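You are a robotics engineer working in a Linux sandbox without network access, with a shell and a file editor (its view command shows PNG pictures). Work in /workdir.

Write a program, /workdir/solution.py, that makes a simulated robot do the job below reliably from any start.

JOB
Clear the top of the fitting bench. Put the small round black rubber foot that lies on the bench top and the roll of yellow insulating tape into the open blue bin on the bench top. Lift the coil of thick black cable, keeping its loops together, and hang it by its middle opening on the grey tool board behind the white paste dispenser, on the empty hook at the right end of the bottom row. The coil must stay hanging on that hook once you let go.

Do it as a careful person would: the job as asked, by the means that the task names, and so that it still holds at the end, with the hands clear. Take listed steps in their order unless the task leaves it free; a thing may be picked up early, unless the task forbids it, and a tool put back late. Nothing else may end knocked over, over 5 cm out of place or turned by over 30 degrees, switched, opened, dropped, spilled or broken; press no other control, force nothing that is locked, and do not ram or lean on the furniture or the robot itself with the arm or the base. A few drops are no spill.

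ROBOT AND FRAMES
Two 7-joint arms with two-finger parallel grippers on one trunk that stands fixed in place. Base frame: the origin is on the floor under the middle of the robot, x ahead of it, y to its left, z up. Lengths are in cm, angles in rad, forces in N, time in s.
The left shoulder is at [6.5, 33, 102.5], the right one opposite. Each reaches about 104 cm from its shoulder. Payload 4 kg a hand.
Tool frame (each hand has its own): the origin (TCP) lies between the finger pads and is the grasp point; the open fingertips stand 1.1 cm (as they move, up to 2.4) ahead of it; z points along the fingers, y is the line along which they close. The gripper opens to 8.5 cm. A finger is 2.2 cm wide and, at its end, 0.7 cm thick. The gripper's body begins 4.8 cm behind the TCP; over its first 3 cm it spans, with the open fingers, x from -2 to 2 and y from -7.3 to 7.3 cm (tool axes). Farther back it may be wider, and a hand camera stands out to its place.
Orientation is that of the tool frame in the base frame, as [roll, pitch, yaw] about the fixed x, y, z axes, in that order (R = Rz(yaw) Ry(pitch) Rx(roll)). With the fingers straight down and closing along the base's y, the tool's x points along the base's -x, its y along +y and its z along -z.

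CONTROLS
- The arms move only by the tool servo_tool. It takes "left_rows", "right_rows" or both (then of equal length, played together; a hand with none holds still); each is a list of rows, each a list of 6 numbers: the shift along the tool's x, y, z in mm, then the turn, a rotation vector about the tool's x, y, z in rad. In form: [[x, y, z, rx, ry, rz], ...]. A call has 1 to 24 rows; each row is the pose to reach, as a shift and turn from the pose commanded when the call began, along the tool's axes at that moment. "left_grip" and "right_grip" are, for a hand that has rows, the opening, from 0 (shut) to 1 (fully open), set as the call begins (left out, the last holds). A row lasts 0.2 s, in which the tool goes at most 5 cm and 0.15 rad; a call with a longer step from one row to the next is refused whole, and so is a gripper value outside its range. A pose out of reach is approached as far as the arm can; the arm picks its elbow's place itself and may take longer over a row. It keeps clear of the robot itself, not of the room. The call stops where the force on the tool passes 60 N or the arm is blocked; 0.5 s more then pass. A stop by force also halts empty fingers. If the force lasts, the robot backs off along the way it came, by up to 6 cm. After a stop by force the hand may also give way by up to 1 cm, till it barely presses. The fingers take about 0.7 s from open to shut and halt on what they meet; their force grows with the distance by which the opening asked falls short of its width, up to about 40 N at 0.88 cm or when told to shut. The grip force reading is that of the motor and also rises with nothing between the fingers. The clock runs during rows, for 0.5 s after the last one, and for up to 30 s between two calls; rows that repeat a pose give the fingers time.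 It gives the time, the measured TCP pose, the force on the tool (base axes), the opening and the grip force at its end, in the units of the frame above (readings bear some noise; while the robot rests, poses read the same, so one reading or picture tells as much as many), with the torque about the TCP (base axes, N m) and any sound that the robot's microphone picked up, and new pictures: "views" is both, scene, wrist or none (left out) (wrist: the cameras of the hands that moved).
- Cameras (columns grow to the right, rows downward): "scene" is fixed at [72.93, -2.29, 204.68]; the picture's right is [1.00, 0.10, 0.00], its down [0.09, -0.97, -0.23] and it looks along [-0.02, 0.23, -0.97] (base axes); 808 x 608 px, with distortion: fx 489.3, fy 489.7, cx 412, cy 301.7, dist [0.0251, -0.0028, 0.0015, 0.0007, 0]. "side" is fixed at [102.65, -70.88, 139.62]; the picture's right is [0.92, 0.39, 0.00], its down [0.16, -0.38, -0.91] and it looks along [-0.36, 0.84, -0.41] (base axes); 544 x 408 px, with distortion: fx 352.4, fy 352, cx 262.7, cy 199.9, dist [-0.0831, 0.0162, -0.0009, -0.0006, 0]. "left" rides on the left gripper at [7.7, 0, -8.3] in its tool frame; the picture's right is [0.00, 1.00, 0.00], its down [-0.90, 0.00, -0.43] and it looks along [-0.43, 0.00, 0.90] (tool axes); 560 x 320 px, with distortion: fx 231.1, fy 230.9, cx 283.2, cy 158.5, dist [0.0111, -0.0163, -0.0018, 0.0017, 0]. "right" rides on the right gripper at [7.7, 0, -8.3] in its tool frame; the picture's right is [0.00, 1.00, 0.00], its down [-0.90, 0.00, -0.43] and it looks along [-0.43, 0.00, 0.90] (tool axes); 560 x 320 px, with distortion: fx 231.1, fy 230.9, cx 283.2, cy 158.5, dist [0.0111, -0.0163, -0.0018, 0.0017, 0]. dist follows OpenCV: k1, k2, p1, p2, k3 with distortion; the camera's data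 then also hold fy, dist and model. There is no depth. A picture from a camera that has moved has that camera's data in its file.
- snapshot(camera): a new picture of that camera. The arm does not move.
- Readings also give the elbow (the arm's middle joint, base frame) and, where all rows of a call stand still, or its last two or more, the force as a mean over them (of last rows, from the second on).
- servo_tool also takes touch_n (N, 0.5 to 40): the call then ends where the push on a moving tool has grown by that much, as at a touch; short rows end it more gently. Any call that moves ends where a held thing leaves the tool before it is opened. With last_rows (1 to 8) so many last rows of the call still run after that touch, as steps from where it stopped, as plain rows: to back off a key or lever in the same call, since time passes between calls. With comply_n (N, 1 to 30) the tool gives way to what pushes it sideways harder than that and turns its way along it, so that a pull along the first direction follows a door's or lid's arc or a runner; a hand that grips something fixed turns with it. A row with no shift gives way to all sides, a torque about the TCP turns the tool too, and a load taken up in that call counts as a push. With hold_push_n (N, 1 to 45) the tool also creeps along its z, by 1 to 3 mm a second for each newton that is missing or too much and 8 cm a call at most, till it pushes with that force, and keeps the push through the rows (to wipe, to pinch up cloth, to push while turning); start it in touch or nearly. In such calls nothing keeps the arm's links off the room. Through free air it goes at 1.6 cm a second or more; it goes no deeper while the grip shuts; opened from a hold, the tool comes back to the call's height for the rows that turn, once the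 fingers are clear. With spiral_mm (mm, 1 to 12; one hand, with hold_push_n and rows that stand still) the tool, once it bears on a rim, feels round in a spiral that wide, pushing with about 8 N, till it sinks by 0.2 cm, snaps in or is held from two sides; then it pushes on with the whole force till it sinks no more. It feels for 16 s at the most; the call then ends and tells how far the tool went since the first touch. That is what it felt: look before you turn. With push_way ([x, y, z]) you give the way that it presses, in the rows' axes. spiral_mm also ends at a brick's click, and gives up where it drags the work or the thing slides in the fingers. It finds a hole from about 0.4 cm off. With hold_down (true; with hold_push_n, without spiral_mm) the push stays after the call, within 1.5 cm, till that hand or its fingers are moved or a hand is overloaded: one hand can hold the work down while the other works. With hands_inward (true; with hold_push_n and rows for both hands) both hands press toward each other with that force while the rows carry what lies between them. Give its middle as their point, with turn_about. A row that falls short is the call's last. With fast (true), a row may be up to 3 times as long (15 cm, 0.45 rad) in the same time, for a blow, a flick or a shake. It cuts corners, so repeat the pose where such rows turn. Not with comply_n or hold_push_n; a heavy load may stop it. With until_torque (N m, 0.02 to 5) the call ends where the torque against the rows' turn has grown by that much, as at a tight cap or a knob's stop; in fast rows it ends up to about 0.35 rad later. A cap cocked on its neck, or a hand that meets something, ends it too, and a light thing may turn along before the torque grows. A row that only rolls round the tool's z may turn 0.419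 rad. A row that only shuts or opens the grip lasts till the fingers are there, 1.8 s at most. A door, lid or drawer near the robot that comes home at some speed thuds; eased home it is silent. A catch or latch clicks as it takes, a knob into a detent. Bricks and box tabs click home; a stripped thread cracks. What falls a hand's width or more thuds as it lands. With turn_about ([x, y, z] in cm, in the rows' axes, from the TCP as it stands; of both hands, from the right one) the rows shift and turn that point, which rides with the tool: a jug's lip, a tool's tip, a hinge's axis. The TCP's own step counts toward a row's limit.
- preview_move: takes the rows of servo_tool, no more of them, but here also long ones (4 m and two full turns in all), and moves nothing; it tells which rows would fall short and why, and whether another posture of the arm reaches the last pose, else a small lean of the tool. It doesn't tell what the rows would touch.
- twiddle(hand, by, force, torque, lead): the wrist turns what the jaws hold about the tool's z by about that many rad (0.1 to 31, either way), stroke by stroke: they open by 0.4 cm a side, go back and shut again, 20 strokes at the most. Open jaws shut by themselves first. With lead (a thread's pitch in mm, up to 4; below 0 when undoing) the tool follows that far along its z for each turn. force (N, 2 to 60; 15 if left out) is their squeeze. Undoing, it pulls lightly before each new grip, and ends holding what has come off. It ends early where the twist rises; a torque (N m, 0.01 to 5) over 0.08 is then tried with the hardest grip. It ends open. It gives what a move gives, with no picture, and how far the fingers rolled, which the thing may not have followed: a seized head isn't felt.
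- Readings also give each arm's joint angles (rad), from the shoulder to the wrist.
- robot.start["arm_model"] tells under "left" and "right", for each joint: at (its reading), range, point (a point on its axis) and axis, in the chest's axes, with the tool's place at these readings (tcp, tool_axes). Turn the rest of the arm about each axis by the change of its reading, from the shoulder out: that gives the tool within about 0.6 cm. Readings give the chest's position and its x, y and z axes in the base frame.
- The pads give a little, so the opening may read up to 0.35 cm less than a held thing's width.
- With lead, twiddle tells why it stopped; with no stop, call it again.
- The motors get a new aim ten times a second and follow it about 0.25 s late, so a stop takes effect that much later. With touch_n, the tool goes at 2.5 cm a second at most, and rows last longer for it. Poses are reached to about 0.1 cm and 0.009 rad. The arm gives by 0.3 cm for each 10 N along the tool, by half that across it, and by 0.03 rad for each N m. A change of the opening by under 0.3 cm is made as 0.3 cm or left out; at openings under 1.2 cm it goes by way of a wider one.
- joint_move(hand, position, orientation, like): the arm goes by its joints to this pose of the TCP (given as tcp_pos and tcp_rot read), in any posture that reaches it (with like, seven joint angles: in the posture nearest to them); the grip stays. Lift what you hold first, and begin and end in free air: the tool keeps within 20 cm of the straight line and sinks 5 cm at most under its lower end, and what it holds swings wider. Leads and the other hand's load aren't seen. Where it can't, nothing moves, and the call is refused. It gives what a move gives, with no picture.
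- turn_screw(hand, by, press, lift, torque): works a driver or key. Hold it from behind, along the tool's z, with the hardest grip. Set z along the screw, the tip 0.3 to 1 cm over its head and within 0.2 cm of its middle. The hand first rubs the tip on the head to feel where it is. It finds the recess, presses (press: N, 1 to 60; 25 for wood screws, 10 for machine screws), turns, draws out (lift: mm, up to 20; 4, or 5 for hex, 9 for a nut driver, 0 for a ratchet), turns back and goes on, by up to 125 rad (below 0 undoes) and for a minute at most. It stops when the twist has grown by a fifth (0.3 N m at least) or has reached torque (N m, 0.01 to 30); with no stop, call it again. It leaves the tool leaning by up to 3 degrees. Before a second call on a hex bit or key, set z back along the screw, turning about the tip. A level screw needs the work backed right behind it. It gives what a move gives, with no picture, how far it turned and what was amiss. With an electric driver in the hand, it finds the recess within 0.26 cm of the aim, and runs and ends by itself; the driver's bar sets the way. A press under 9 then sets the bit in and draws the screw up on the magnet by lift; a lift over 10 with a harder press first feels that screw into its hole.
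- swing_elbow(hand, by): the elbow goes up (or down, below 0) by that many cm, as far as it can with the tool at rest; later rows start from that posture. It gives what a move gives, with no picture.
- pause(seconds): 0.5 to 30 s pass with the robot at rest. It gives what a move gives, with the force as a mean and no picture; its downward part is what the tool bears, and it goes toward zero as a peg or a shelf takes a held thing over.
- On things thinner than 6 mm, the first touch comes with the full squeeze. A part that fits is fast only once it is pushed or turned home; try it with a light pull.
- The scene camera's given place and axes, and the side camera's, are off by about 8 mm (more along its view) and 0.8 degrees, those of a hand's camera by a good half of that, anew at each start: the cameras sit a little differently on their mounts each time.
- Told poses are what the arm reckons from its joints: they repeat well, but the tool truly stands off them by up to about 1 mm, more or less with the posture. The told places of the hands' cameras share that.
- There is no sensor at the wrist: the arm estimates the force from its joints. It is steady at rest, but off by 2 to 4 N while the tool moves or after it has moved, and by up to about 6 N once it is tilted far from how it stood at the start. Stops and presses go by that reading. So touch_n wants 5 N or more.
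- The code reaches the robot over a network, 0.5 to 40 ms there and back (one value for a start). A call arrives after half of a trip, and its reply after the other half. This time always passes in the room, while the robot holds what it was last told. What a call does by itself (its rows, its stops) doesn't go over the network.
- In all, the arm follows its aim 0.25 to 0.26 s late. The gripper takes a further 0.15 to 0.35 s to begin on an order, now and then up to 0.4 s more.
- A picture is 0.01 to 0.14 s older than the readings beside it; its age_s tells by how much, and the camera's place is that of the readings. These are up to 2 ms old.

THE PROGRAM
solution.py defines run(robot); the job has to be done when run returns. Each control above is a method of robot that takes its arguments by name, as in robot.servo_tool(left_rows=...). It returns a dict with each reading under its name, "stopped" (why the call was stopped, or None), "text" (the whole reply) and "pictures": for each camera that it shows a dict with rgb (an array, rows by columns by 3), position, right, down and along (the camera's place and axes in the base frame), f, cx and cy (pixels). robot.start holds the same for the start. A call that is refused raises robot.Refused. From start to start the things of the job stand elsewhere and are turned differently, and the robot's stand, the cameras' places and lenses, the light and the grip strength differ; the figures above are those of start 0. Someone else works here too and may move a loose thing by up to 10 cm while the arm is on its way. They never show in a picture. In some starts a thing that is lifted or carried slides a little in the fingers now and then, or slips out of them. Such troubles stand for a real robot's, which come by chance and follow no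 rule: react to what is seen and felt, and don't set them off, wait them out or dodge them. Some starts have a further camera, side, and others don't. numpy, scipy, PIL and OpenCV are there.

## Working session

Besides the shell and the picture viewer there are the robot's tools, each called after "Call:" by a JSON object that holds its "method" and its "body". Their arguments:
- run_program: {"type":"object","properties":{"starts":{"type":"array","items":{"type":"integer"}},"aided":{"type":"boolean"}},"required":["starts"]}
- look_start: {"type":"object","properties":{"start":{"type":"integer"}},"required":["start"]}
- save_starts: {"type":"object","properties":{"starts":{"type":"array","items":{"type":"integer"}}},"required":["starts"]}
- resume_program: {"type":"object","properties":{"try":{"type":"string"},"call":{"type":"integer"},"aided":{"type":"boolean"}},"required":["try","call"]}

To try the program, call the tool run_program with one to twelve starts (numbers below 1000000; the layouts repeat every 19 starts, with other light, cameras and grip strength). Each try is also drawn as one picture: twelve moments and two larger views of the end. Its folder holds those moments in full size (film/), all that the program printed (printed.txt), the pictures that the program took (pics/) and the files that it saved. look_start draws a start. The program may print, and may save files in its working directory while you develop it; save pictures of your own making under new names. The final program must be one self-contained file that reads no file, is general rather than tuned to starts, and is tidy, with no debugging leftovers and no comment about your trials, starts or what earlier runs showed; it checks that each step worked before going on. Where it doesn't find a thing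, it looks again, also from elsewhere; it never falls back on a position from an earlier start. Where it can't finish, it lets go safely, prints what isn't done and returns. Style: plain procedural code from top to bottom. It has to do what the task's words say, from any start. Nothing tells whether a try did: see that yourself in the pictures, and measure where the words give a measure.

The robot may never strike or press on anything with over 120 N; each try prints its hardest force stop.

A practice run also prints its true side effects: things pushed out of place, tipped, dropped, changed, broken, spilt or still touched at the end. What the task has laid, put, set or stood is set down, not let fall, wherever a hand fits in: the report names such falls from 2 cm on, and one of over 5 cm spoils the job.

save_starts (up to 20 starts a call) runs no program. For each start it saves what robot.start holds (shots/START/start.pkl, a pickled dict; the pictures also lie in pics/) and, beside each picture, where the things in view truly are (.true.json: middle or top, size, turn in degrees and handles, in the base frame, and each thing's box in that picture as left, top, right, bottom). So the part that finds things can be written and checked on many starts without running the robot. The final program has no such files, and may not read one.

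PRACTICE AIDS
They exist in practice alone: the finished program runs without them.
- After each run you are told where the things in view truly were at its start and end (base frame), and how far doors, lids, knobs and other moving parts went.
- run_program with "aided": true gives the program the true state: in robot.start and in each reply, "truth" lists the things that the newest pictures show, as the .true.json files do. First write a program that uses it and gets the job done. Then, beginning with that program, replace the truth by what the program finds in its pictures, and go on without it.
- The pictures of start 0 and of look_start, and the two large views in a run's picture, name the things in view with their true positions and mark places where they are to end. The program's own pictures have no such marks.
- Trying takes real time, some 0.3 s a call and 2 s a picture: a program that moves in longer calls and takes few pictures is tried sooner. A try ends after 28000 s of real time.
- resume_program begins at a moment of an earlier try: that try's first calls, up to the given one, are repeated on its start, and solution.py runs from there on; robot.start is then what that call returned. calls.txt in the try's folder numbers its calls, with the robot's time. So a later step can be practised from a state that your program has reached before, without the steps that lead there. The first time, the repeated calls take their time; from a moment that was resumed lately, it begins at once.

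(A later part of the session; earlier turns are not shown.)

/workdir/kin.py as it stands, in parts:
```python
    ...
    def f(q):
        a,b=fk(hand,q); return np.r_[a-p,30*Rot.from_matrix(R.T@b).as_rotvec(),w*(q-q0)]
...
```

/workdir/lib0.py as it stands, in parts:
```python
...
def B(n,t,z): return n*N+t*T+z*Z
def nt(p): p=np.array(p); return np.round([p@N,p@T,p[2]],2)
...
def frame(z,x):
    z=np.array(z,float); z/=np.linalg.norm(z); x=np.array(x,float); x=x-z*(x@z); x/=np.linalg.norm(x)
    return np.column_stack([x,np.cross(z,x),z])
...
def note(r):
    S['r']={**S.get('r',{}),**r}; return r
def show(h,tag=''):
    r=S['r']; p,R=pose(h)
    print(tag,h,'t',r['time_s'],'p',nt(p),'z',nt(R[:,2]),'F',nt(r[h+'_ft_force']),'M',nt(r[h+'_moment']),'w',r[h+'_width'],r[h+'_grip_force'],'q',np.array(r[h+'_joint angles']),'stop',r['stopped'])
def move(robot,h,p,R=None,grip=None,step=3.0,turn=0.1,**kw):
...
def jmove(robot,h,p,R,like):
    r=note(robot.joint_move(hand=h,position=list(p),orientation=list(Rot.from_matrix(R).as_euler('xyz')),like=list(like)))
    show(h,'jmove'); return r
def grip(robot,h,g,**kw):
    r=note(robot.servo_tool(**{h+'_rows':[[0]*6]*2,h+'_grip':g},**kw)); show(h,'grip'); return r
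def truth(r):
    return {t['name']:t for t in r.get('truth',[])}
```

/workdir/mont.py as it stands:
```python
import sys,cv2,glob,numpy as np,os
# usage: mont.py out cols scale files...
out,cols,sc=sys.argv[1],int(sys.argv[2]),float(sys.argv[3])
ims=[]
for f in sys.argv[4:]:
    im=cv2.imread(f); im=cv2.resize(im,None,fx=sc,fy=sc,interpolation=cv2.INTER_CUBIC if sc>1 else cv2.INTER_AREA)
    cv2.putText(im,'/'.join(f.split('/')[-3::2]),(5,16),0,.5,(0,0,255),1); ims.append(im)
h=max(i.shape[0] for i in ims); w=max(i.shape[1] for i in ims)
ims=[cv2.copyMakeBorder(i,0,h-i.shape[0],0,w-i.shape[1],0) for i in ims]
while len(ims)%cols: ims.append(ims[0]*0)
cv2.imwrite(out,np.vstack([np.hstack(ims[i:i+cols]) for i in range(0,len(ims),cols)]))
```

View /workdir/v/b.jpg

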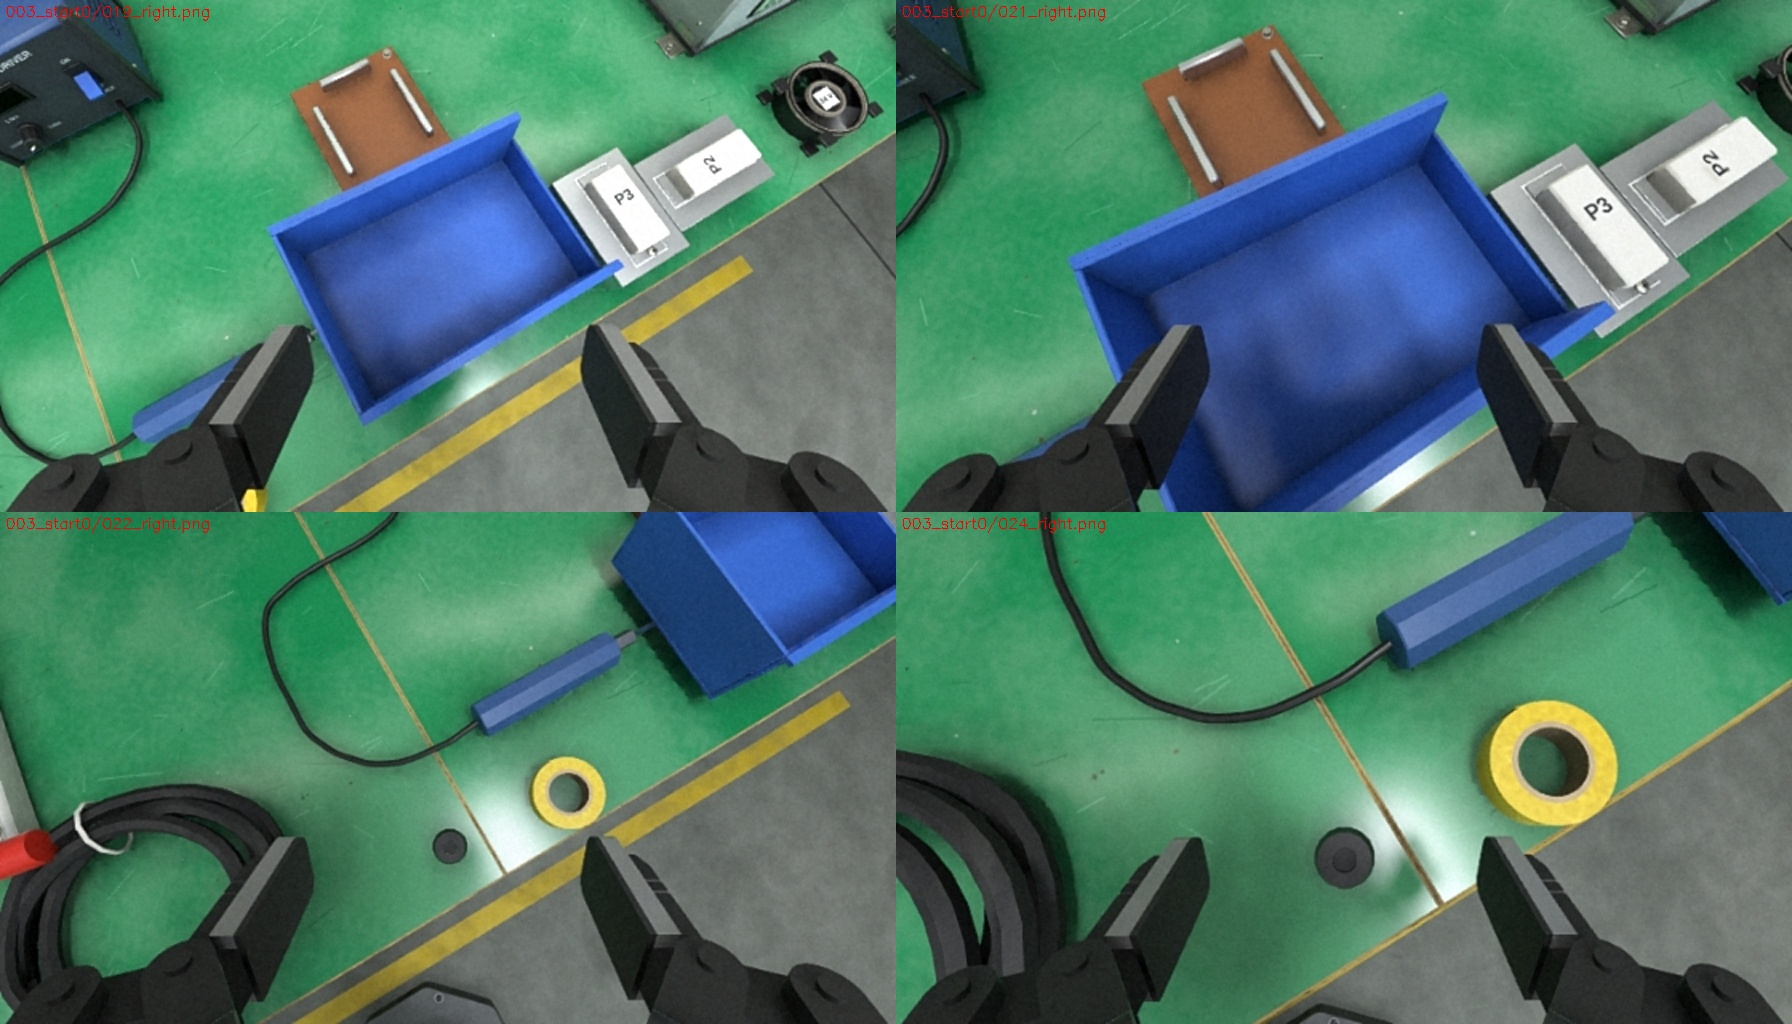

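```bash
cd /workdir; cat > camlib.py <<'E'
import json,cv2,numpy as np
from kin import *
np.set_printoptions(precision=2,suppress=True,linewidth=160)
def load(f):
    p={k:(np.array(v) if isinstance(v,list) else v) for k,v in json.load(open(f[:-4]+'.json')).items()}
    p['rgb']=cv2.imread(f)[...,::-1].copy(); return p
def proj(p,P):
    d=np.array(P)-p['position']; w=d@p['along']; x=d@p['right']/w; y=d@p['down']/w
    k1,k2,p1,p2,k3=p['dist']; r2=x*x+y*y; g=1+k1*r2+k2*r2*r2
    return np.stack([p['cx']+p['f']*(x*g+2*p1*x*y+p2*(r2+2*x*x)), p['cy']+p['fy']*(y*g+p1*(r2+2*y*y)+2*p2*x*y)],-1)
def ray(p,u,v):
    K=np.array([[p['f'],0,p['cx']],[0,p['fy'],p['cy']],[0,0,1]])
    x,y=cv2.undistortPoints(np.array([[[u,v]]],float),K,p['dist'])[0,0]
    d=p['along']+x*p['right']+y*p['down']; return d/np.linalg.norm(d)
def tri(obs):
    A=np.zeros((3,3)); b=np.zeros(3)
    for p,u,v in obs:
        d=ray(p,u,v); Q=np.eye(3)-np.outer(d,d); A+=Q; b+=Q@p['position']
    P=np.linalg.solve(A,b); return P,[np.round(proj(p,P)-(u,v),1) for p,u,v in obs]
def ortho(p,o,a,b,w,h,s):
    U,V=np.meshgrid(np.arange(int(w*s))/s,np.arange(int(h*s))/s)
    m=proj(p,o+U[...,None]*a+V[...,None]*b).astype(np.float32)
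    return cv2.remap(p['rgb'],m[...,0],m[...,1],cv2.INTER_CUBIC)
E
cat > z1.py <<'E'
from camlib import *
ims=[]
for k,(u,v) in {'013':(260,80),'014':(280,70),'015':(195,70)}.items():
    p=load(f'runs/003_start0/pics/{k}_left.png')
    c=cv2.resize(p['rgb'][v:v+60,u:u+70],None,fx=9,fy=9,interpolation=cv2.INTER_CUBIC)
    q=(proj(p,[98.2,70.7,117.7])-(u,v)+.5)*9
    cv2.circle(c,tuple(q.astype(int)),4,(255,0,0),1)
    ims.append(c)
cv2.imwrite('v/a.png',np.hstack(ims)[...,::-1])
E
python3 z1.py
```

```text
(no output)
```

View /workdir/v/a.png

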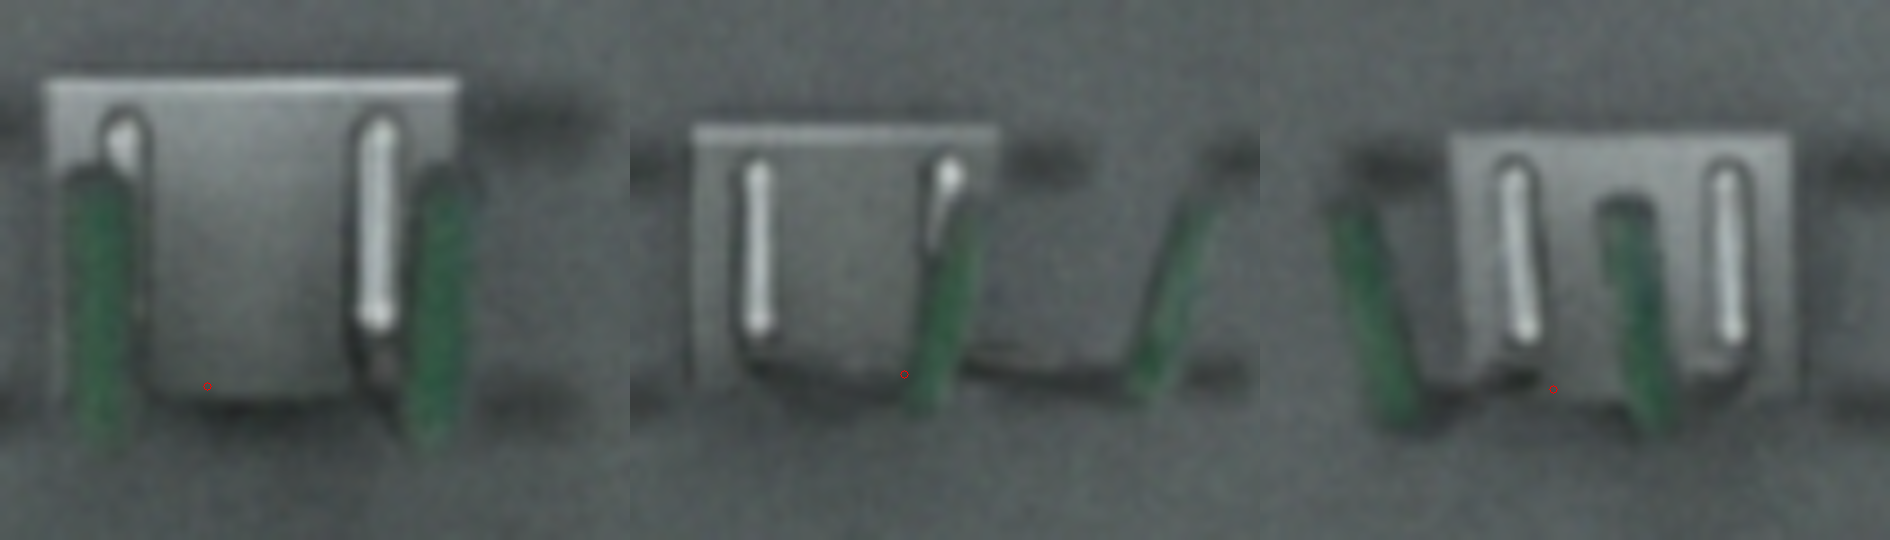

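```bash
cd /workdir; cat > z2.py <<'E'
from camlib import *
P=[load(f'runs/003_start0/pics/{k}_left.png') for k in('013','014','015')]
off=[(260,80),(280,70),(195,70)]
def T3(name,*pts):
    obs=[(P[i],off[i][0]+(pt[0]-630*i)/9-.5,off[i][1]+pt[1]/9-.5) for i,pt in enumerate(pts) if pt]
    X,e=tri(obs); print(name,nt(X),e)
T3('plate TL',(47,78),(693,125),(1452,132))
T3('plate TR',(460,75),(998,127),(1790,133))
T3('plate BL',(55,405),(697,385),(1472,398))
T3('left tip',(98,175),(965,205),(1350,205))
T3('right tip',(448,170),(1203,203),(1625,203))
T3('left bend',(103,440),(922,400),(1403,418))
T3('right bend',(428,435),(1140,390),(1655,425))
T3('left root top',(122,130),(760,170),(1513,175))
T3('right root top',(382,130),(950,172),(1727,175))
T3('right root bot',(376,320),None,(1733,335))
# coil ortho
ims=[]
for k in ('005','006'):
    p=load(f'runs/003_start0/pics/{k}_left.png')
    ims.append(ortho(p,B(76,-4,81),T,-N,30,30,25))
cv2.imwrite('v/a.png',np.hstack(ims)[...,::-1])
E
python3 z2.py
```

```text
plate TL [122.1   17.98 120.  ] [array([-0.7, -0.7]), array([0.2, 0.6]), array([ 0.4, -0.1])]
plate TR [121.99  21.58 119.99] [array([-1. , -0.4]), array([0.3, 0.3]), array([0.5, 0. ])]
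plate BL [121.84  17.99 117.21] [array([-0.7, -1.4]), array([0.3, 0.8]), array([0.3, 0.4])]
left tip [116.49  18.69 119.62] [array([-1.2, -0.3]), array([0.4, 0. ]), array([0.7, 0.2])]
right tip [116.36  20.92 119.63] [array([-0.7, -0. ]), array([ 0.3, -0.3]), array([0.3, 0.4])]
left bend [117.19  18.69 117.79] [array([-0.6, -0.7]), array([0.2, 0.5]), array([0.3, 0. ])]
right bend [117.13  20.91 117.79] [array([-1. , -0.1]), array([0.3, 0.5]), array([ 0.5, -0.6])]
left root top [121.8   18.66 119.56] [array([-0.6, -0.6]), array([0.2, 0.3]), array([0.3, 0.1])]
right root top [121.78  20.92 119.54] [array([-0.7, -0.5]), array([0.2, 0. ]), array([0.4, 0.3])]
right root bot [121.32  20.93 117.96] [array([ 0. , -0.3]), array([-0. ,  0.3])]
```

View /workdir/v/a.png

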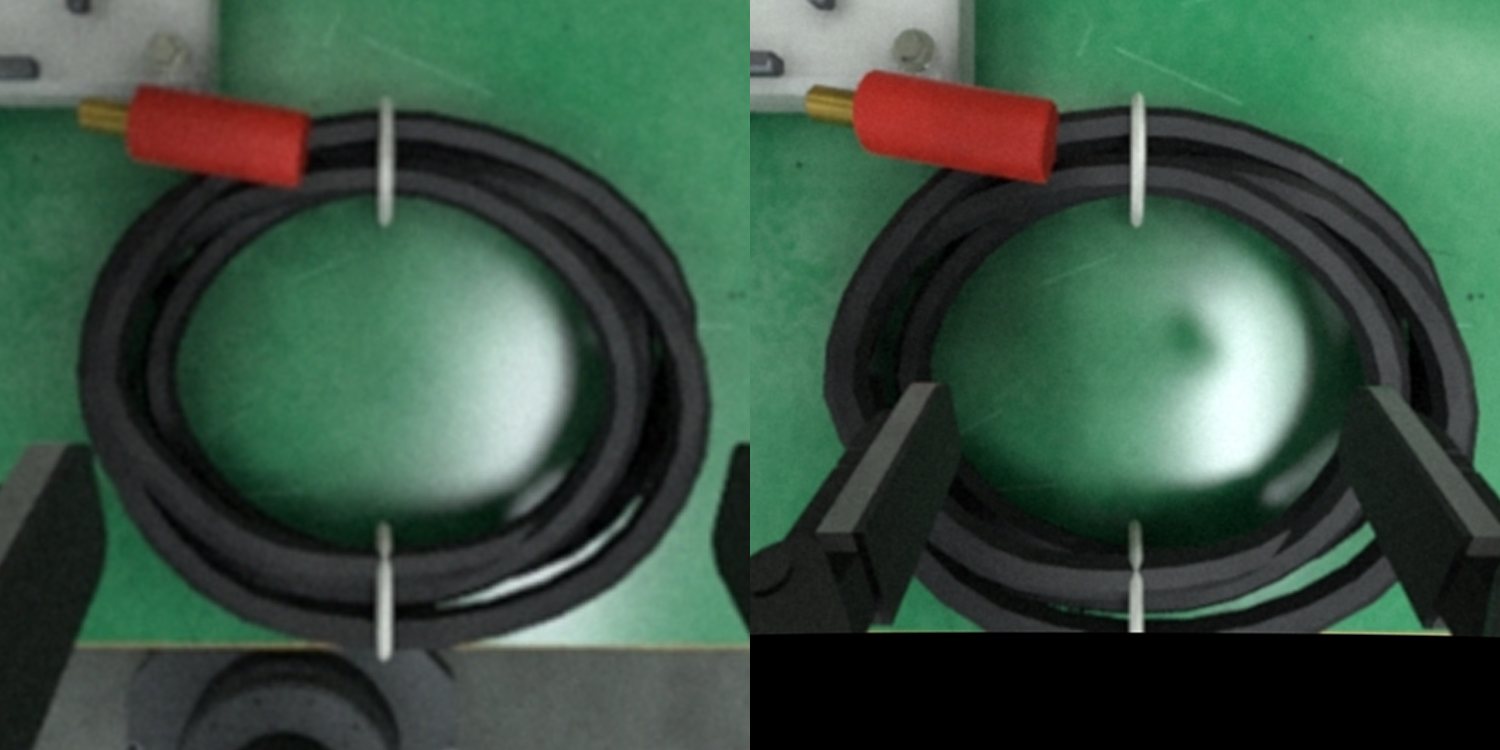

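```bash
cd /workdir; cat > ex2.py <<'E'
def run(robot):
    note(robot.start); tr=truth(robot.start)
    hook=np.array(tr['bottom right middle tool board hook']['top']); hn,ht,hz=nt(hook)
    coil=np.array(tr['tied cable coil']['centre']); cn,ct,_=nt(coil)
    r=jmove(robot,'right',B(25,50,120),frame(-Z+.5*N,N),[0.6,0.3,0,1.3,0,1.,0])
    r=jmove(robot,'left',B(55,ct+5,120),frame(-Z,N),[0,0.2,0,1.3,0,1.3,0])
    g=B(cn,ct+10.1,80.7)
    move(robot,'left',g+10*Z,frame(-Z,N),grip=0.8,views='wrist')
    r=note(robot.pause(seconds=1)); show('left','pause')
    move(robot,'left',g,frame(-Z,N),touch_n=10,views='wrist')
    grip(robot,'left',0); grip(robot,'left',0,views='wrist')
    r=move(robot,'left',g+15*Z,frame(-Z,N),views='both',step=2); print(truth(r).get('tied cable coil'))
    r=note(robot.pause(seconds=1)); show('left','pause')
    r=move(robot,'left',B(55,25,112),frame(-Z,N),views='both',step=2); print(truth(r).get('tied cable coil'))
    # right camera looks at it
    move(robot,'right',B(32,30,108),frame(N-.5*T+.4*Z,Z),views='wrist')
    for a in (0,-.7,-1.4,-2.1, 0.7, 1.4):
        Rz=Rot.from_rotvec(a*Z).as_matrix()
        c=B(55,15,112)
        move(robot,'left',c+Rz@(10*T),frame(-Z,Rz@N))
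        r=robot.snapshot(camera='right'); print(truth(r).get('tied cable coil'))
    move(robot,'left',B(55,25,112),frame(-Z,N))
    move(robot,'right',B(25,50,120),frame(-Z+.5*N,N))
    r=move(robot,'left',B(85,22,118),frame(N,Z),views='both'); print(truth(r).get('tied cable coil'))
    r=move(robot,'left',B(85,22,118),frame(N,-T),views='both'); print(truth(r).get('tied cable coil'))
    r=note(robot.pause(seconds=5)); show('left','pause')
    r=robot.snapshot(camera='side'); print(truth(r).get('tied cable coil'))
E
cat lib0.py ex2.py > solution.py
```

```text
(no output)
```

Call:
{"method": "run_program", "body": {"starts": [0], "aided": true}}

```text
start 0: the program ran to its end; ended at 84 s after 30 calls; force stops 0; side effects: s coil is still touched; picture: runs/004_start0/film.png
truly, at the start (base frame, cm): rubber foot middle [62.9, 13.0, 78.8], turned 26.0 degrees; parts bin middle [95.6, -9.1, 82.8], turned 45.0 degrees; insulating tape middle [70.1, 4.3, 78.9], turned 135.0 degrees; tied cable coil middle [51.2, 35.6, 81.2], turned 135.0 degrees; bottom right middle tool board hook top [98.2, 70.7, 117.7], turned -45.0 degrees; paste dispenser lever middle [57.2, 57.2, 116.5], turned to -0.0 degrees (shut 0.0, open 70.0); paste dispenser ram middle [52.7, 59.8, 100.0], slid to -0.0 (shut 0.0, open 6.0)
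truly, at the end (base frame, cm): rubber foot middle [62.9, 13.0, 78.8], turned 26.0 degrees; parts bin middle [95.6, -9.1, 82.8], turned 45.0 degrees; insulating tape middle [70.1, 4.3, 78.9], turned 135.0 degrees; tied cable coil middle [77.2, 45.8, 107.8], turned -161.0 degrees; bottom right middle tool board hook top [98.2, 70.7, 117.7], turned -45.0 degrees; paste dispenser lever middle [57.2, 57.2, 116.5], turned to -0.0 degrees (shut 0.0, open 70.0); paste dispenser ram middle [52.7, 59.8, 100.0], slid to 0.0 (shut 0.0, open 6.0); nut driver middle [83.9, 81.4, 127.6], turned -120.0 degrees; driver controller torque dial middle [97.1, 35.6, 82.0], turned to 0.0 degrees (shut 0.0, open 240.0); driver cord middle [81.7, 27.8, 78.6]
truly, parts that move: paste dispenser lever turns from 0 (shut) to 70 (open) degrees: -0 at the start, -0 to -0 on the way, -0 at the end; paste dispenser ram slides from 0 (shut) to 60 (open) mm: -0 at the start, -0 to -0 on the way, 0 at the end; screwdriver bit turns from 0 (shut) to 360 (open) degrees: 0 at the start, 0 to 0 on the way, 0 at the end; driver controller torque dial turns from 0 (shut) to 240 (open) degrees: 0 at the start, 0 to 0 on the way, 0 at the end; driver controller power switch turns from 0 (shut) to 60 (open) degrees: -0 at the start, -0 to -0 on the way, -0 at the end
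7 -12.8 ] M [-0.25 -0.81  0.31] w 3.39 39.9 q [ 0.44  0.2   0.18  1.4  -0.07  1.55  0.36] stop None
{'name': 'tied cable coil', 'centre': [49.7, 29.0, 111.4], 'size': [24.2, 21.1, 6.4], 'yaw': 55.0, 'tilt': 3, 'foot_top_z': [107.5, 115.2]}
move left t 52.3 p [ 46.2   10.08 112.45] z [ 0.03 -0.01 -1.  ] F [-2.19  2.33 -9.6 ] M [ 0.78 -0.49  0.08] w 3.39 39.4 q [0.38 0.06 0.14 1.54 0.03 1.52 1.08] stop None
{'name': 'tied cable coil', 'centre': [49.8, 28.4, 112.6], 'size': [24.2, 21.1, 6.4], 'yaw': 15.0, 'tilt': 1, 'foot_top_z': [109.1, 116.1]}
move left t 59.3 p [ 61.41  22.77 111.88] z [ 0.   -0.04 -1.  ] F [ -3.18  -0.21 -11.4 ] M [-0.95  1.24  0.16] w 3.39 39.9 q [ 0.38  0.63  0.66  0.81 -0.35  1.81 -1.38] stop None
{'name': 'tied cable coil', 'centre': [49.1, 28.1, 111.3], 'size': [24.2, 21.1, 6.4], 'yaw': 175.0, 'tilt': 2, 'foot_top_z': [107.7, 115.0]}
move left t 62.4 p [ 64.71  16.62 111.79] z [-0.01 -0.   -1.  ] F [ -0.57   0.85 -11.8 ] M [-0.23  1.34  0.06] w 3.39 39.7 q [ 0.35  0.57  0.8   0.97 -0.41  1.75 -1.89] stop None
{'name': 'tied cable coil', 'centre': [49.1, 27.9, 111.1], 'size': [24.2, 21.1, 6.4], 'yaw': -145.0, 'tilt': 1, 'foot_top_z': [107.7, 114.5]}
move left t 66.1 p [ 54.95  25.07 112.04] z [-0.01 -0.   -1.  ] F [-3.11  3.82 -7.5 ] M [-1.78  0.4   0.02] w 3.55 40.7 q [ 0.46  0.54  0.5   0.93 -0.25  1.73 -0.86] stop None
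move right t 70.0 p [ 25.    49.99 119.99] z [ 0.45  0.   -0.89] F [-1.41 -1.41  2.5 ] M [-0.16  0.06 -0.1 ] w 8.51 0.1 q [-0.68  0.34 -1.24  1.28  0.19  1.29  0.32] stop None
move left t 74.0 p [ 84.92  22.08 117.96] z [ 1.    0.   -0.01] F [ -0.99   1.7  -11.6 ] M [-1.24 -0.11  0.47] w 3.55 39.9 q [ 0.94  1.12  1.56  1.65  0.85  0.1  -1.97] stop None
{'name': 'tied cable coil', 'centre': [69.9, 53.2, 116.9], 'size': [24.2, 21.1, 6.4], 'yaw': 135.0, 'tilt': 80, 'foot_top_z': [105.0, 128.7]}
move left t 78.7 p [ 85.14  22.01 118.21] z [ 1.   -0.    0.02] F [ 0.    0.71 -9.9 ] M [-0.14 -0.24  0.45] w 3.44 35.4 q [ 0.94  1.2   1.64  1.65 -0.    0.06 -2.75] stop None
{'name': 'tied cable coil', 'centre': [77.2, 45.7, 107.8], 'size': [24.2, 21.1, 6.4], 'yaw': -158.0, 'tilt': 89, 'foot_top_z': [95.6, 120.1]}
pause left t 84.2 p [ 85.12  21.99 118.2 ] z [ 1.   -0.    0.02] F [-0.07  0.78 -9.9 ] M [-0.13 -0.25  0.47] w 3.44 34.8 q [ 0.94  1.2   1.64  1.65 -0.    0.06 -2.74] stop None
{'name': 'tied cable coil', 'centre': [77.2, 45.8, 107.8], 'size': [24.2, 21.1, 6.4], 'yaw': -161.0, 'tilt': 89, 'foot_top_z': [95.6, 120.1]}
```

```bash
cd /workdir; cut -c1-190 runs/004_start0/printed.txt | head -24; ls runs/004_start0/pics/*.png | xargs -n1 basename | tr '\n' ' '
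python3 mont.py v/b.jpg 2 1.7 $(ls runs/004_start0/pics/*_right.png | grep -v 000_)
```

```text
jmove right t 5.8 p [ 25.01  50.06 120.01] z [ 0.45 -0.   -0.89] F [-1.2  -0.92  0.8 ] M [-0.06  0.22 -0.19] w 8.51 0.1 q [ 0.11  0.15 -0.04  1.3  -0.27  1.31  0.66] stop None
jmove left t 16.6 p [ 54.99  15.99 120.  ] z [ 0. -0. -1.] F [-1.77 -0.64  0.  ] M [-0.2   0.34  0.07] w 8.51 0.0 q [ 0.43  0.37  0.56  0.94 -0.2   1.88 -0.75] stop None
move left t 19.6 p [61.32 21.28 90.67] z [-0.01  0.   -1.  ] F [-1.91  0.35  0.2 ] M [-0.05  0.37  0.02] w 6.85 0.0 q [ 0.35  0.66  0.46  1.44 -0.31  1.12 -0.62] stop None
pause left t 21.1 p [61.33 21.3  90.71] z [-0.  0. -1.] F [-1.7   0.57 -0.4 ] M [-0.02  0.35  0.02] w 6.85 0.0 q [ 0.35  0.66  0.46  1.44 -0.31  1.12 -0.62] stop None
move left t 25.8 p [61.46 21.17 80.69] z [ 0.  0. -1.] F [-2.55  1.27  0.7 ] M [0.18 0.4  0.09] w 6.85 0.0 q [ 0.33  0.79  0.41  1.55 -0.37  0.87 -0.57] stop None
grip left t 27.8 p [61.47 21.16 80.74] z [ 0.    0.01 -1.  ] F [-0.99  1.84 -0.2 ] M [-0.98 -0.04  0.02] w 3.39 39.5 q [ 0.32  0.79  0.4   1.55 -0.38  0.87 -0.57] stop None
grip left t 28.7 p [61.52 21.09 80.72] z [ 0.  0. -1.] F [-1.7   0.57 -0.9 ] M [-0.66  0.25  0.08] w 3.39 39.7 q [ 0.32  0.79  0.41  1.55 -0.38  0.87 -0.57] stop None
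move left t 31.9 p [61.28 21.3  95.7 ] z [ 0. -0. -1.] F [-3.11 -0.28 -9.8 ] M [-1.23  0.59  0.05] w 3.39 39.7 q [ 0.36  0.6   0.46  1.36 -0.27  1.24 -0.66] stop None
{'name': 'tied cable coil', 'centre': [50.9, 35.6, 96.1], 'size': [24.2, 21.1, 6.4], 'yaw': 135.0, 'tilt': 1, 'foot_top_z': [92.7, 99.5]}
pause left t 33.4 p [61.28 21.31 95.69] z [ 0. -0. -1.] F [ -3.18  -0.21 -10.  ] M [-1.27  0.6   0.05] w 3.39 39.8 q [ 0.36  0.6   0.46  1.36 -0.27  1.24 -0.66] stop None
move left t 35.9 p [ 54.96  25.05 112.09] z [ 0. -0. -1.] F [ -3.18  -0.21 -10.1 ] M [-1.13  0.48  0.08] w 3.39 40.4 q [ 0.45  0.53  0.46  0.94 -0.23  1.72 -0.86] stop None
{'name': 'tied cable coil', 'centre': [49.0, 28.4, 112.5], 'size': [24.2, 21.1, 6.4], 'yaw': 135.0, 'tilt': 0, 'foot_top_z': [109.2, 115.8]}
move right t 42.3 p [ 32.05  29.99 108.05] z [ 0.85 -0.41  0.34] F [-2.83 -3.54  2.2 ] M [ 0.16 -0.1  -0.69] w 8.51 0.1 q [-0.59  1.76 -1.47  2.33  0.77 -0.57  1.1 ] stop None
move left t 44.0 p [ 54.96  24.9  112.  ] z [ 0. -0. -1.] F [ -2.69  -1.41 -12.3 ] M [-1.46  0.45  0.07] w 3.39 39.8 q [ 0.45  0.53  0.46  0.95 -0.23  1.71 -0.86] stop None
{'name': 'tied cable coil', 'centre': [49.0, 28.5, 112.4], 'size': [24.2, 21.1, 6.4], 'yaw': 135.0, 'tilt': 1, 'foot_top_z': [109.0, 115.8]}
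move left t 47.2 p [ 48.51  22.66 111.96] z [-0.01  0.   -1.  ] F [ -2.19  -1.63 -12.  ] M [-1.15 -0.37  0.08] w 3.39 40.1 q [ 0.5   0.37  0.31  1.17 -0.12  1.62 -0.3 ] stop None
{'name': 'tied cable coil', 'centre': [49.3, 28.7, 112.2], 'size': [24.2, 21.1, 6.4], 'yaw': 95.0, 'tilt': 1, 'foot_top_z': [108.8, 115.7]}
move left t 49.4 p [ 45.33  16.59 111.69] z [-0.03  0.01 -1.  ] F [ -0.92  -2.47 -12.8 ] M [-0.25 -0.81  0.31] w 3.39 39.9 q [ 0.44  0.2   0.18  1.4  -0.07  1.55  0.36] stop None
{'name': 'tied cable coil', 'centre': [49.7, 29.0, 111.4], 'size': [24.2, 21.1, 6.4], 'yaw': 55.0, 'tilt': 3, 'foot_top_z': [107.5, 115.2]}
move left t 52.3 p [ 46.2   10.08 112.45] z [ 0.03 -0.01 -1.  ] F [-2.19  2.33 -9.6 ] M [ 0.78 -0.49  0.08] w 3.39 39.4 q [0.38 0.06 0.14 1.54 0.03 1.52 1.08] stop None
{'name': 'tied cable coil', 'centre': [49.8, 28.4, 112.6], 'size': [24.2, 21.1, 6.4], 'yaw': 15.0, 'tilt': 1, 'foot_top_z': [109.1, 116.1]}
move left t 59.3 p [ 61.41  22.77 111.88] z [ 0.   -0.04 -1.  ] F [ -3.18  -0.21 -11.4 ] M [-0.95  1.24  0.16] w 3.39 39.9 q [ 0.38  0.63  0.66  0.81 -0.35  1.81 -1.38] stop None
{'name': 'tied cable coil', 'centre': [49.1, 28.1, 111.3], 'size': [24.2, 21.1, 6.4], 'yaw': 175.0, 'tilt': 2, 'foot_top_z': [107.7, 115.0]}
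move left t 62.4 p [ 64.71  16.62 111.79] z [-0.01 -0.   -1.  ] F [ -0.57   0.85 -11.8 ] M [-0.23  1.34  0.06] w 3.39 39.7 q [ 0.35  0.57  0.8   0.97 -0.41  1.75 -1.89] stop None
000_left.png 000_right.png 000_scene.png 000_side.png 005_left.png 007_left.png 010_left.png 011_left.png 011_scene.png 013_left.png 013_scene.png 014_right.png 017_right.png 019_right.png 022_right.png 024_right.png 028_right.png 030_right.png 034_left.png 034_scene.png 035_left.png 035_scene.png 038_side.png 
```

View /workdir/v/b.jpg

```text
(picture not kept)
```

```bash
cd /workdir; R=runs/004_start0/pics; python3 mont.py v/b.jpg 3 1.0 $R/007_left.png $R/010_left.png $R/013_left.png $R/034_left.png $R/035_left.png $R/038_side.png $R/034_scene.png $R/035_scene.png runs/004_start0/film/10*.png
```

```text
(no output)
```

View /workdir/v/b.jpg

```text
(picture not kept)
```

```bash
cd /workdir; cat > z3.py <<'E'
from camlib import *
R='runs/003_start0/pics/'
def L(k): return load(R+k+'.png')
def grid(im,o0,o1,s,step=5):
    im=im.copy()
    for k in range(0,int(im.shape[1]/s)+1):
        if (o0+k)%step==0: cv2.line(im,(int(k*s),0),(int(k*s),8),(255,0,0)); cv2.putText(im,str(o0+k),(int(k*s)-8,20),0,.35,(255,0,0))
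    for k in range(0,int(im.shape[0]/s)+1):
        if (o1-k)%step==0: cv2.line(im,(0,int(k*s)),(8,int(k*s)),(255,0,0)); cv2.putText(im,str(o1-k),(10,int(k*s)+4),0,.35,(255,0,0))
    return im
ims=[grid(ortho(L(k),B(122.3,-20,145),T,-Z,65,60,10),-20,145,10) for k in ('010_left','012_left','014_left')]
ims2=[grid(ortho(L(k),B(122.3,-20,145),T,-Z,65,60,10),-20,145,10) for k in ('015_left','000_side','000_scene')]
cv2.imwrite('v/a.jpg',np.vstack([np.hstack(ims),np.hstack(ims2)])[...,::-1])
a,b=L('019_right'),L('021_right')
def T2(n,p,q): X,e=tri([(a,p[0]/1.6,p[1]/1.6),(b,(q[0]-896)/1.6,q[1]/1.6)]); print(n,nt(X),e)
T2('far left top',(269,230),(1071,259))
T2('far right top',(519,113),(1446,94))
T2('near right top',(622,265),(1614,312))
T2('far left floor',(303,259),(1147,297))
T2('far right floor',(503,158),(1420,166))
T2('near left floor',(372,392),(1246,508))
T2('low wall far top',(513,138),(1437,131))
E
python3 z3.py
```

```text
far left top [69.6  62.12 87.77] [array([-0. , -0.3]), array([-0. ,  0.5])]
far right top [69.55 86.21 85.61] [array([0.3, 0.2]), array([-0.4, -0.3])]
near right top [53.05 85.67 86.21] [array([-0.2,  0.4]), array([ 0.3, -0.7])]
far left floor [69.79 61.15 78.32] [array([-0. , -0.2]), array([0. , 0.3])]
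far right floor [69.52 85.95 76.86] [array([0.7, 1. ]), array([-0.9, -1.3])]
near left floor [54.21 62.48 81.56] [array([2.8, 0.6]), array([-4.2, -0.7])]
low wall far top [68.43 85.25 83.67] [array([0.4, 0.4]), array([-0.5, -0.5])]
```

View /workdir/v/a.jpg

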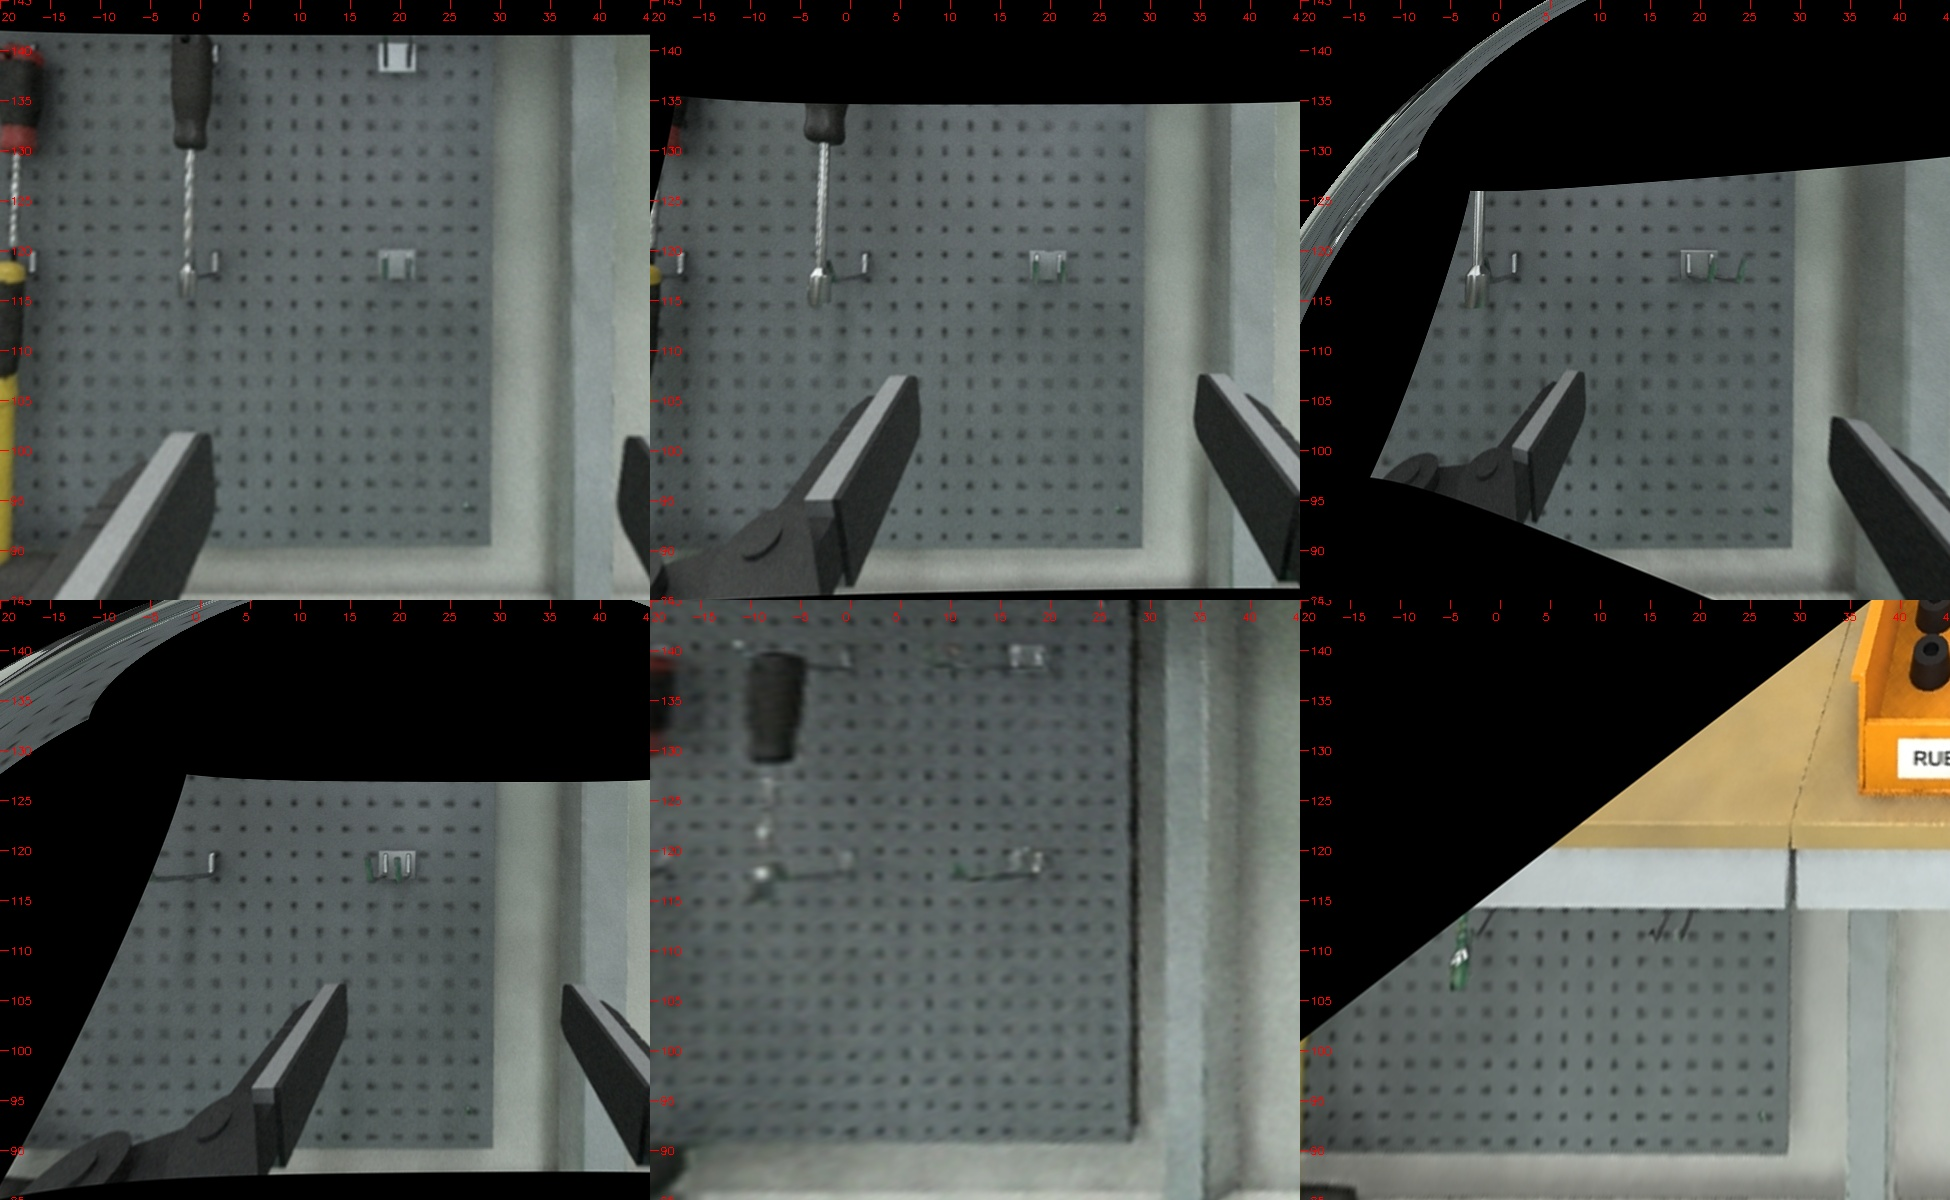

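```bash
cd /workdir; cat > z4.py <<'E'
from camlib import *
R='runs/004_start0/pics/'
def L(k): return load(R+k+'.png')
def grid(im,o0,o1,s,step=2):
    im=im.copy()
    for k in range(0,int(im.shape[1]/s)+1):
        if (o0+k)%step==0: cv2.line(im,(int(k*s),0),(int(k*s),8),(255,0,0)); cv2.putText(im,str(o0+k),(int(k*s)-8,20),0,.4,(255,0,0))
    for k in range(0,int(im.shape[0]/s)+1):
        if (o1+k)%step==0: cv2.line(im,(0,int(k*s)),(8,int(k*s)),(255,0,0)); cv2.putText(im,str(o1+k),(10,int(k*s)+4),0,.4,(255,0,0))
    return im
ims=[]
for k,a,p,ax in (('019_right',-.7,B(48.51,22.66,111.96),0),('022_right',-1.4,B(45.33,16.59,111.69),0),('030_right',1.4,B(64.71,16.62,111.79),0),('017_right',0,B(54.96,24.9,112),1)):
    Rt=frame(-Z,Rot.from_rotvec(a*Z).as_matrix()@N)
    im=ortho(L(k),p-12*Rt[:,ax]-20*Rt[:,2],Rt[:,ax],Rt[:,2],24,25,20)
    im=(255*(im/255)**.6).astype(np.uint8)
    ims.append(grid(im,-12,-20,20))
cv2.imwrite('v/a.jpg',np.hstack(ims)[...,::-1])
E
python3 z4.py
```

```text
(no output)
```

View /workdir/v/a.jpg

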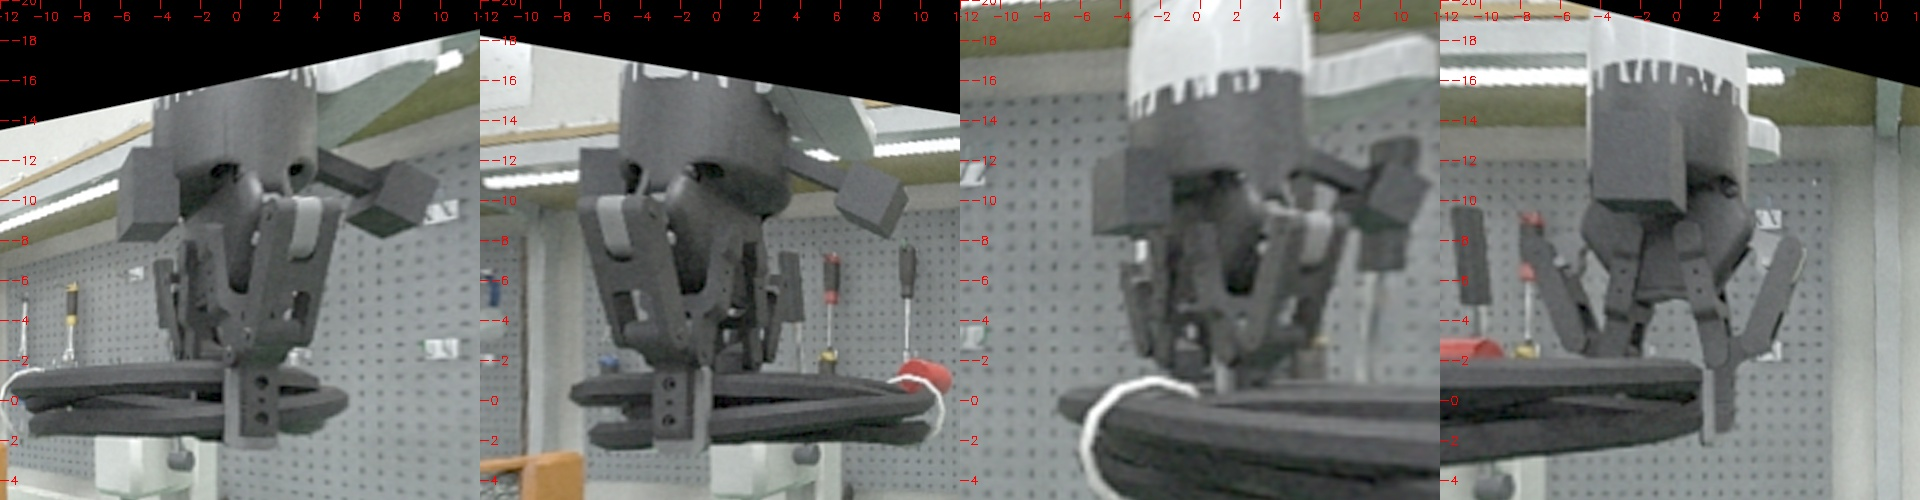

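```bash
cd /workdir; cat > ex3.py <<'E'
def run(robot):
    note(robot.start); tr=truth(robot.start)
    r=jmove(robot,'right',B(15,55,120),frame(-Z+.5*N,N),[0.6,0.3,0,1.3,0,1.,0])
    r=jmove(robot,'left',B(55,15,120),frame(-Z+.5*T,T),[0,0.2,0,1.3,0,1.3,0])
    d=(T+.4*N)/np.hypot(1,.4)
    for lean,w in ((70,0.35),(60,0.35),(45,0.35),(45,0.73),(45,1.0)):
        a=np.radians(lean); R=frame(-Z*np.cos(a)+d*np.sin(a),Z)
        move(robot,'left',B(73,52,92),R,grip=w)
        move(robot,'left',B(73,52,84),R)
        print('lean',lean,w)
        move(robot,'left',B(73,52,78.5),R,step=0.25,touch_n=6,views='wrist')
        note(robot.pause(seconds=0.5)); show('left','pause')
        move(robot,'left',B(73,52,92),R)
E
cat lib0.py ex3.py > solution.py
```

```text
(no output)
```

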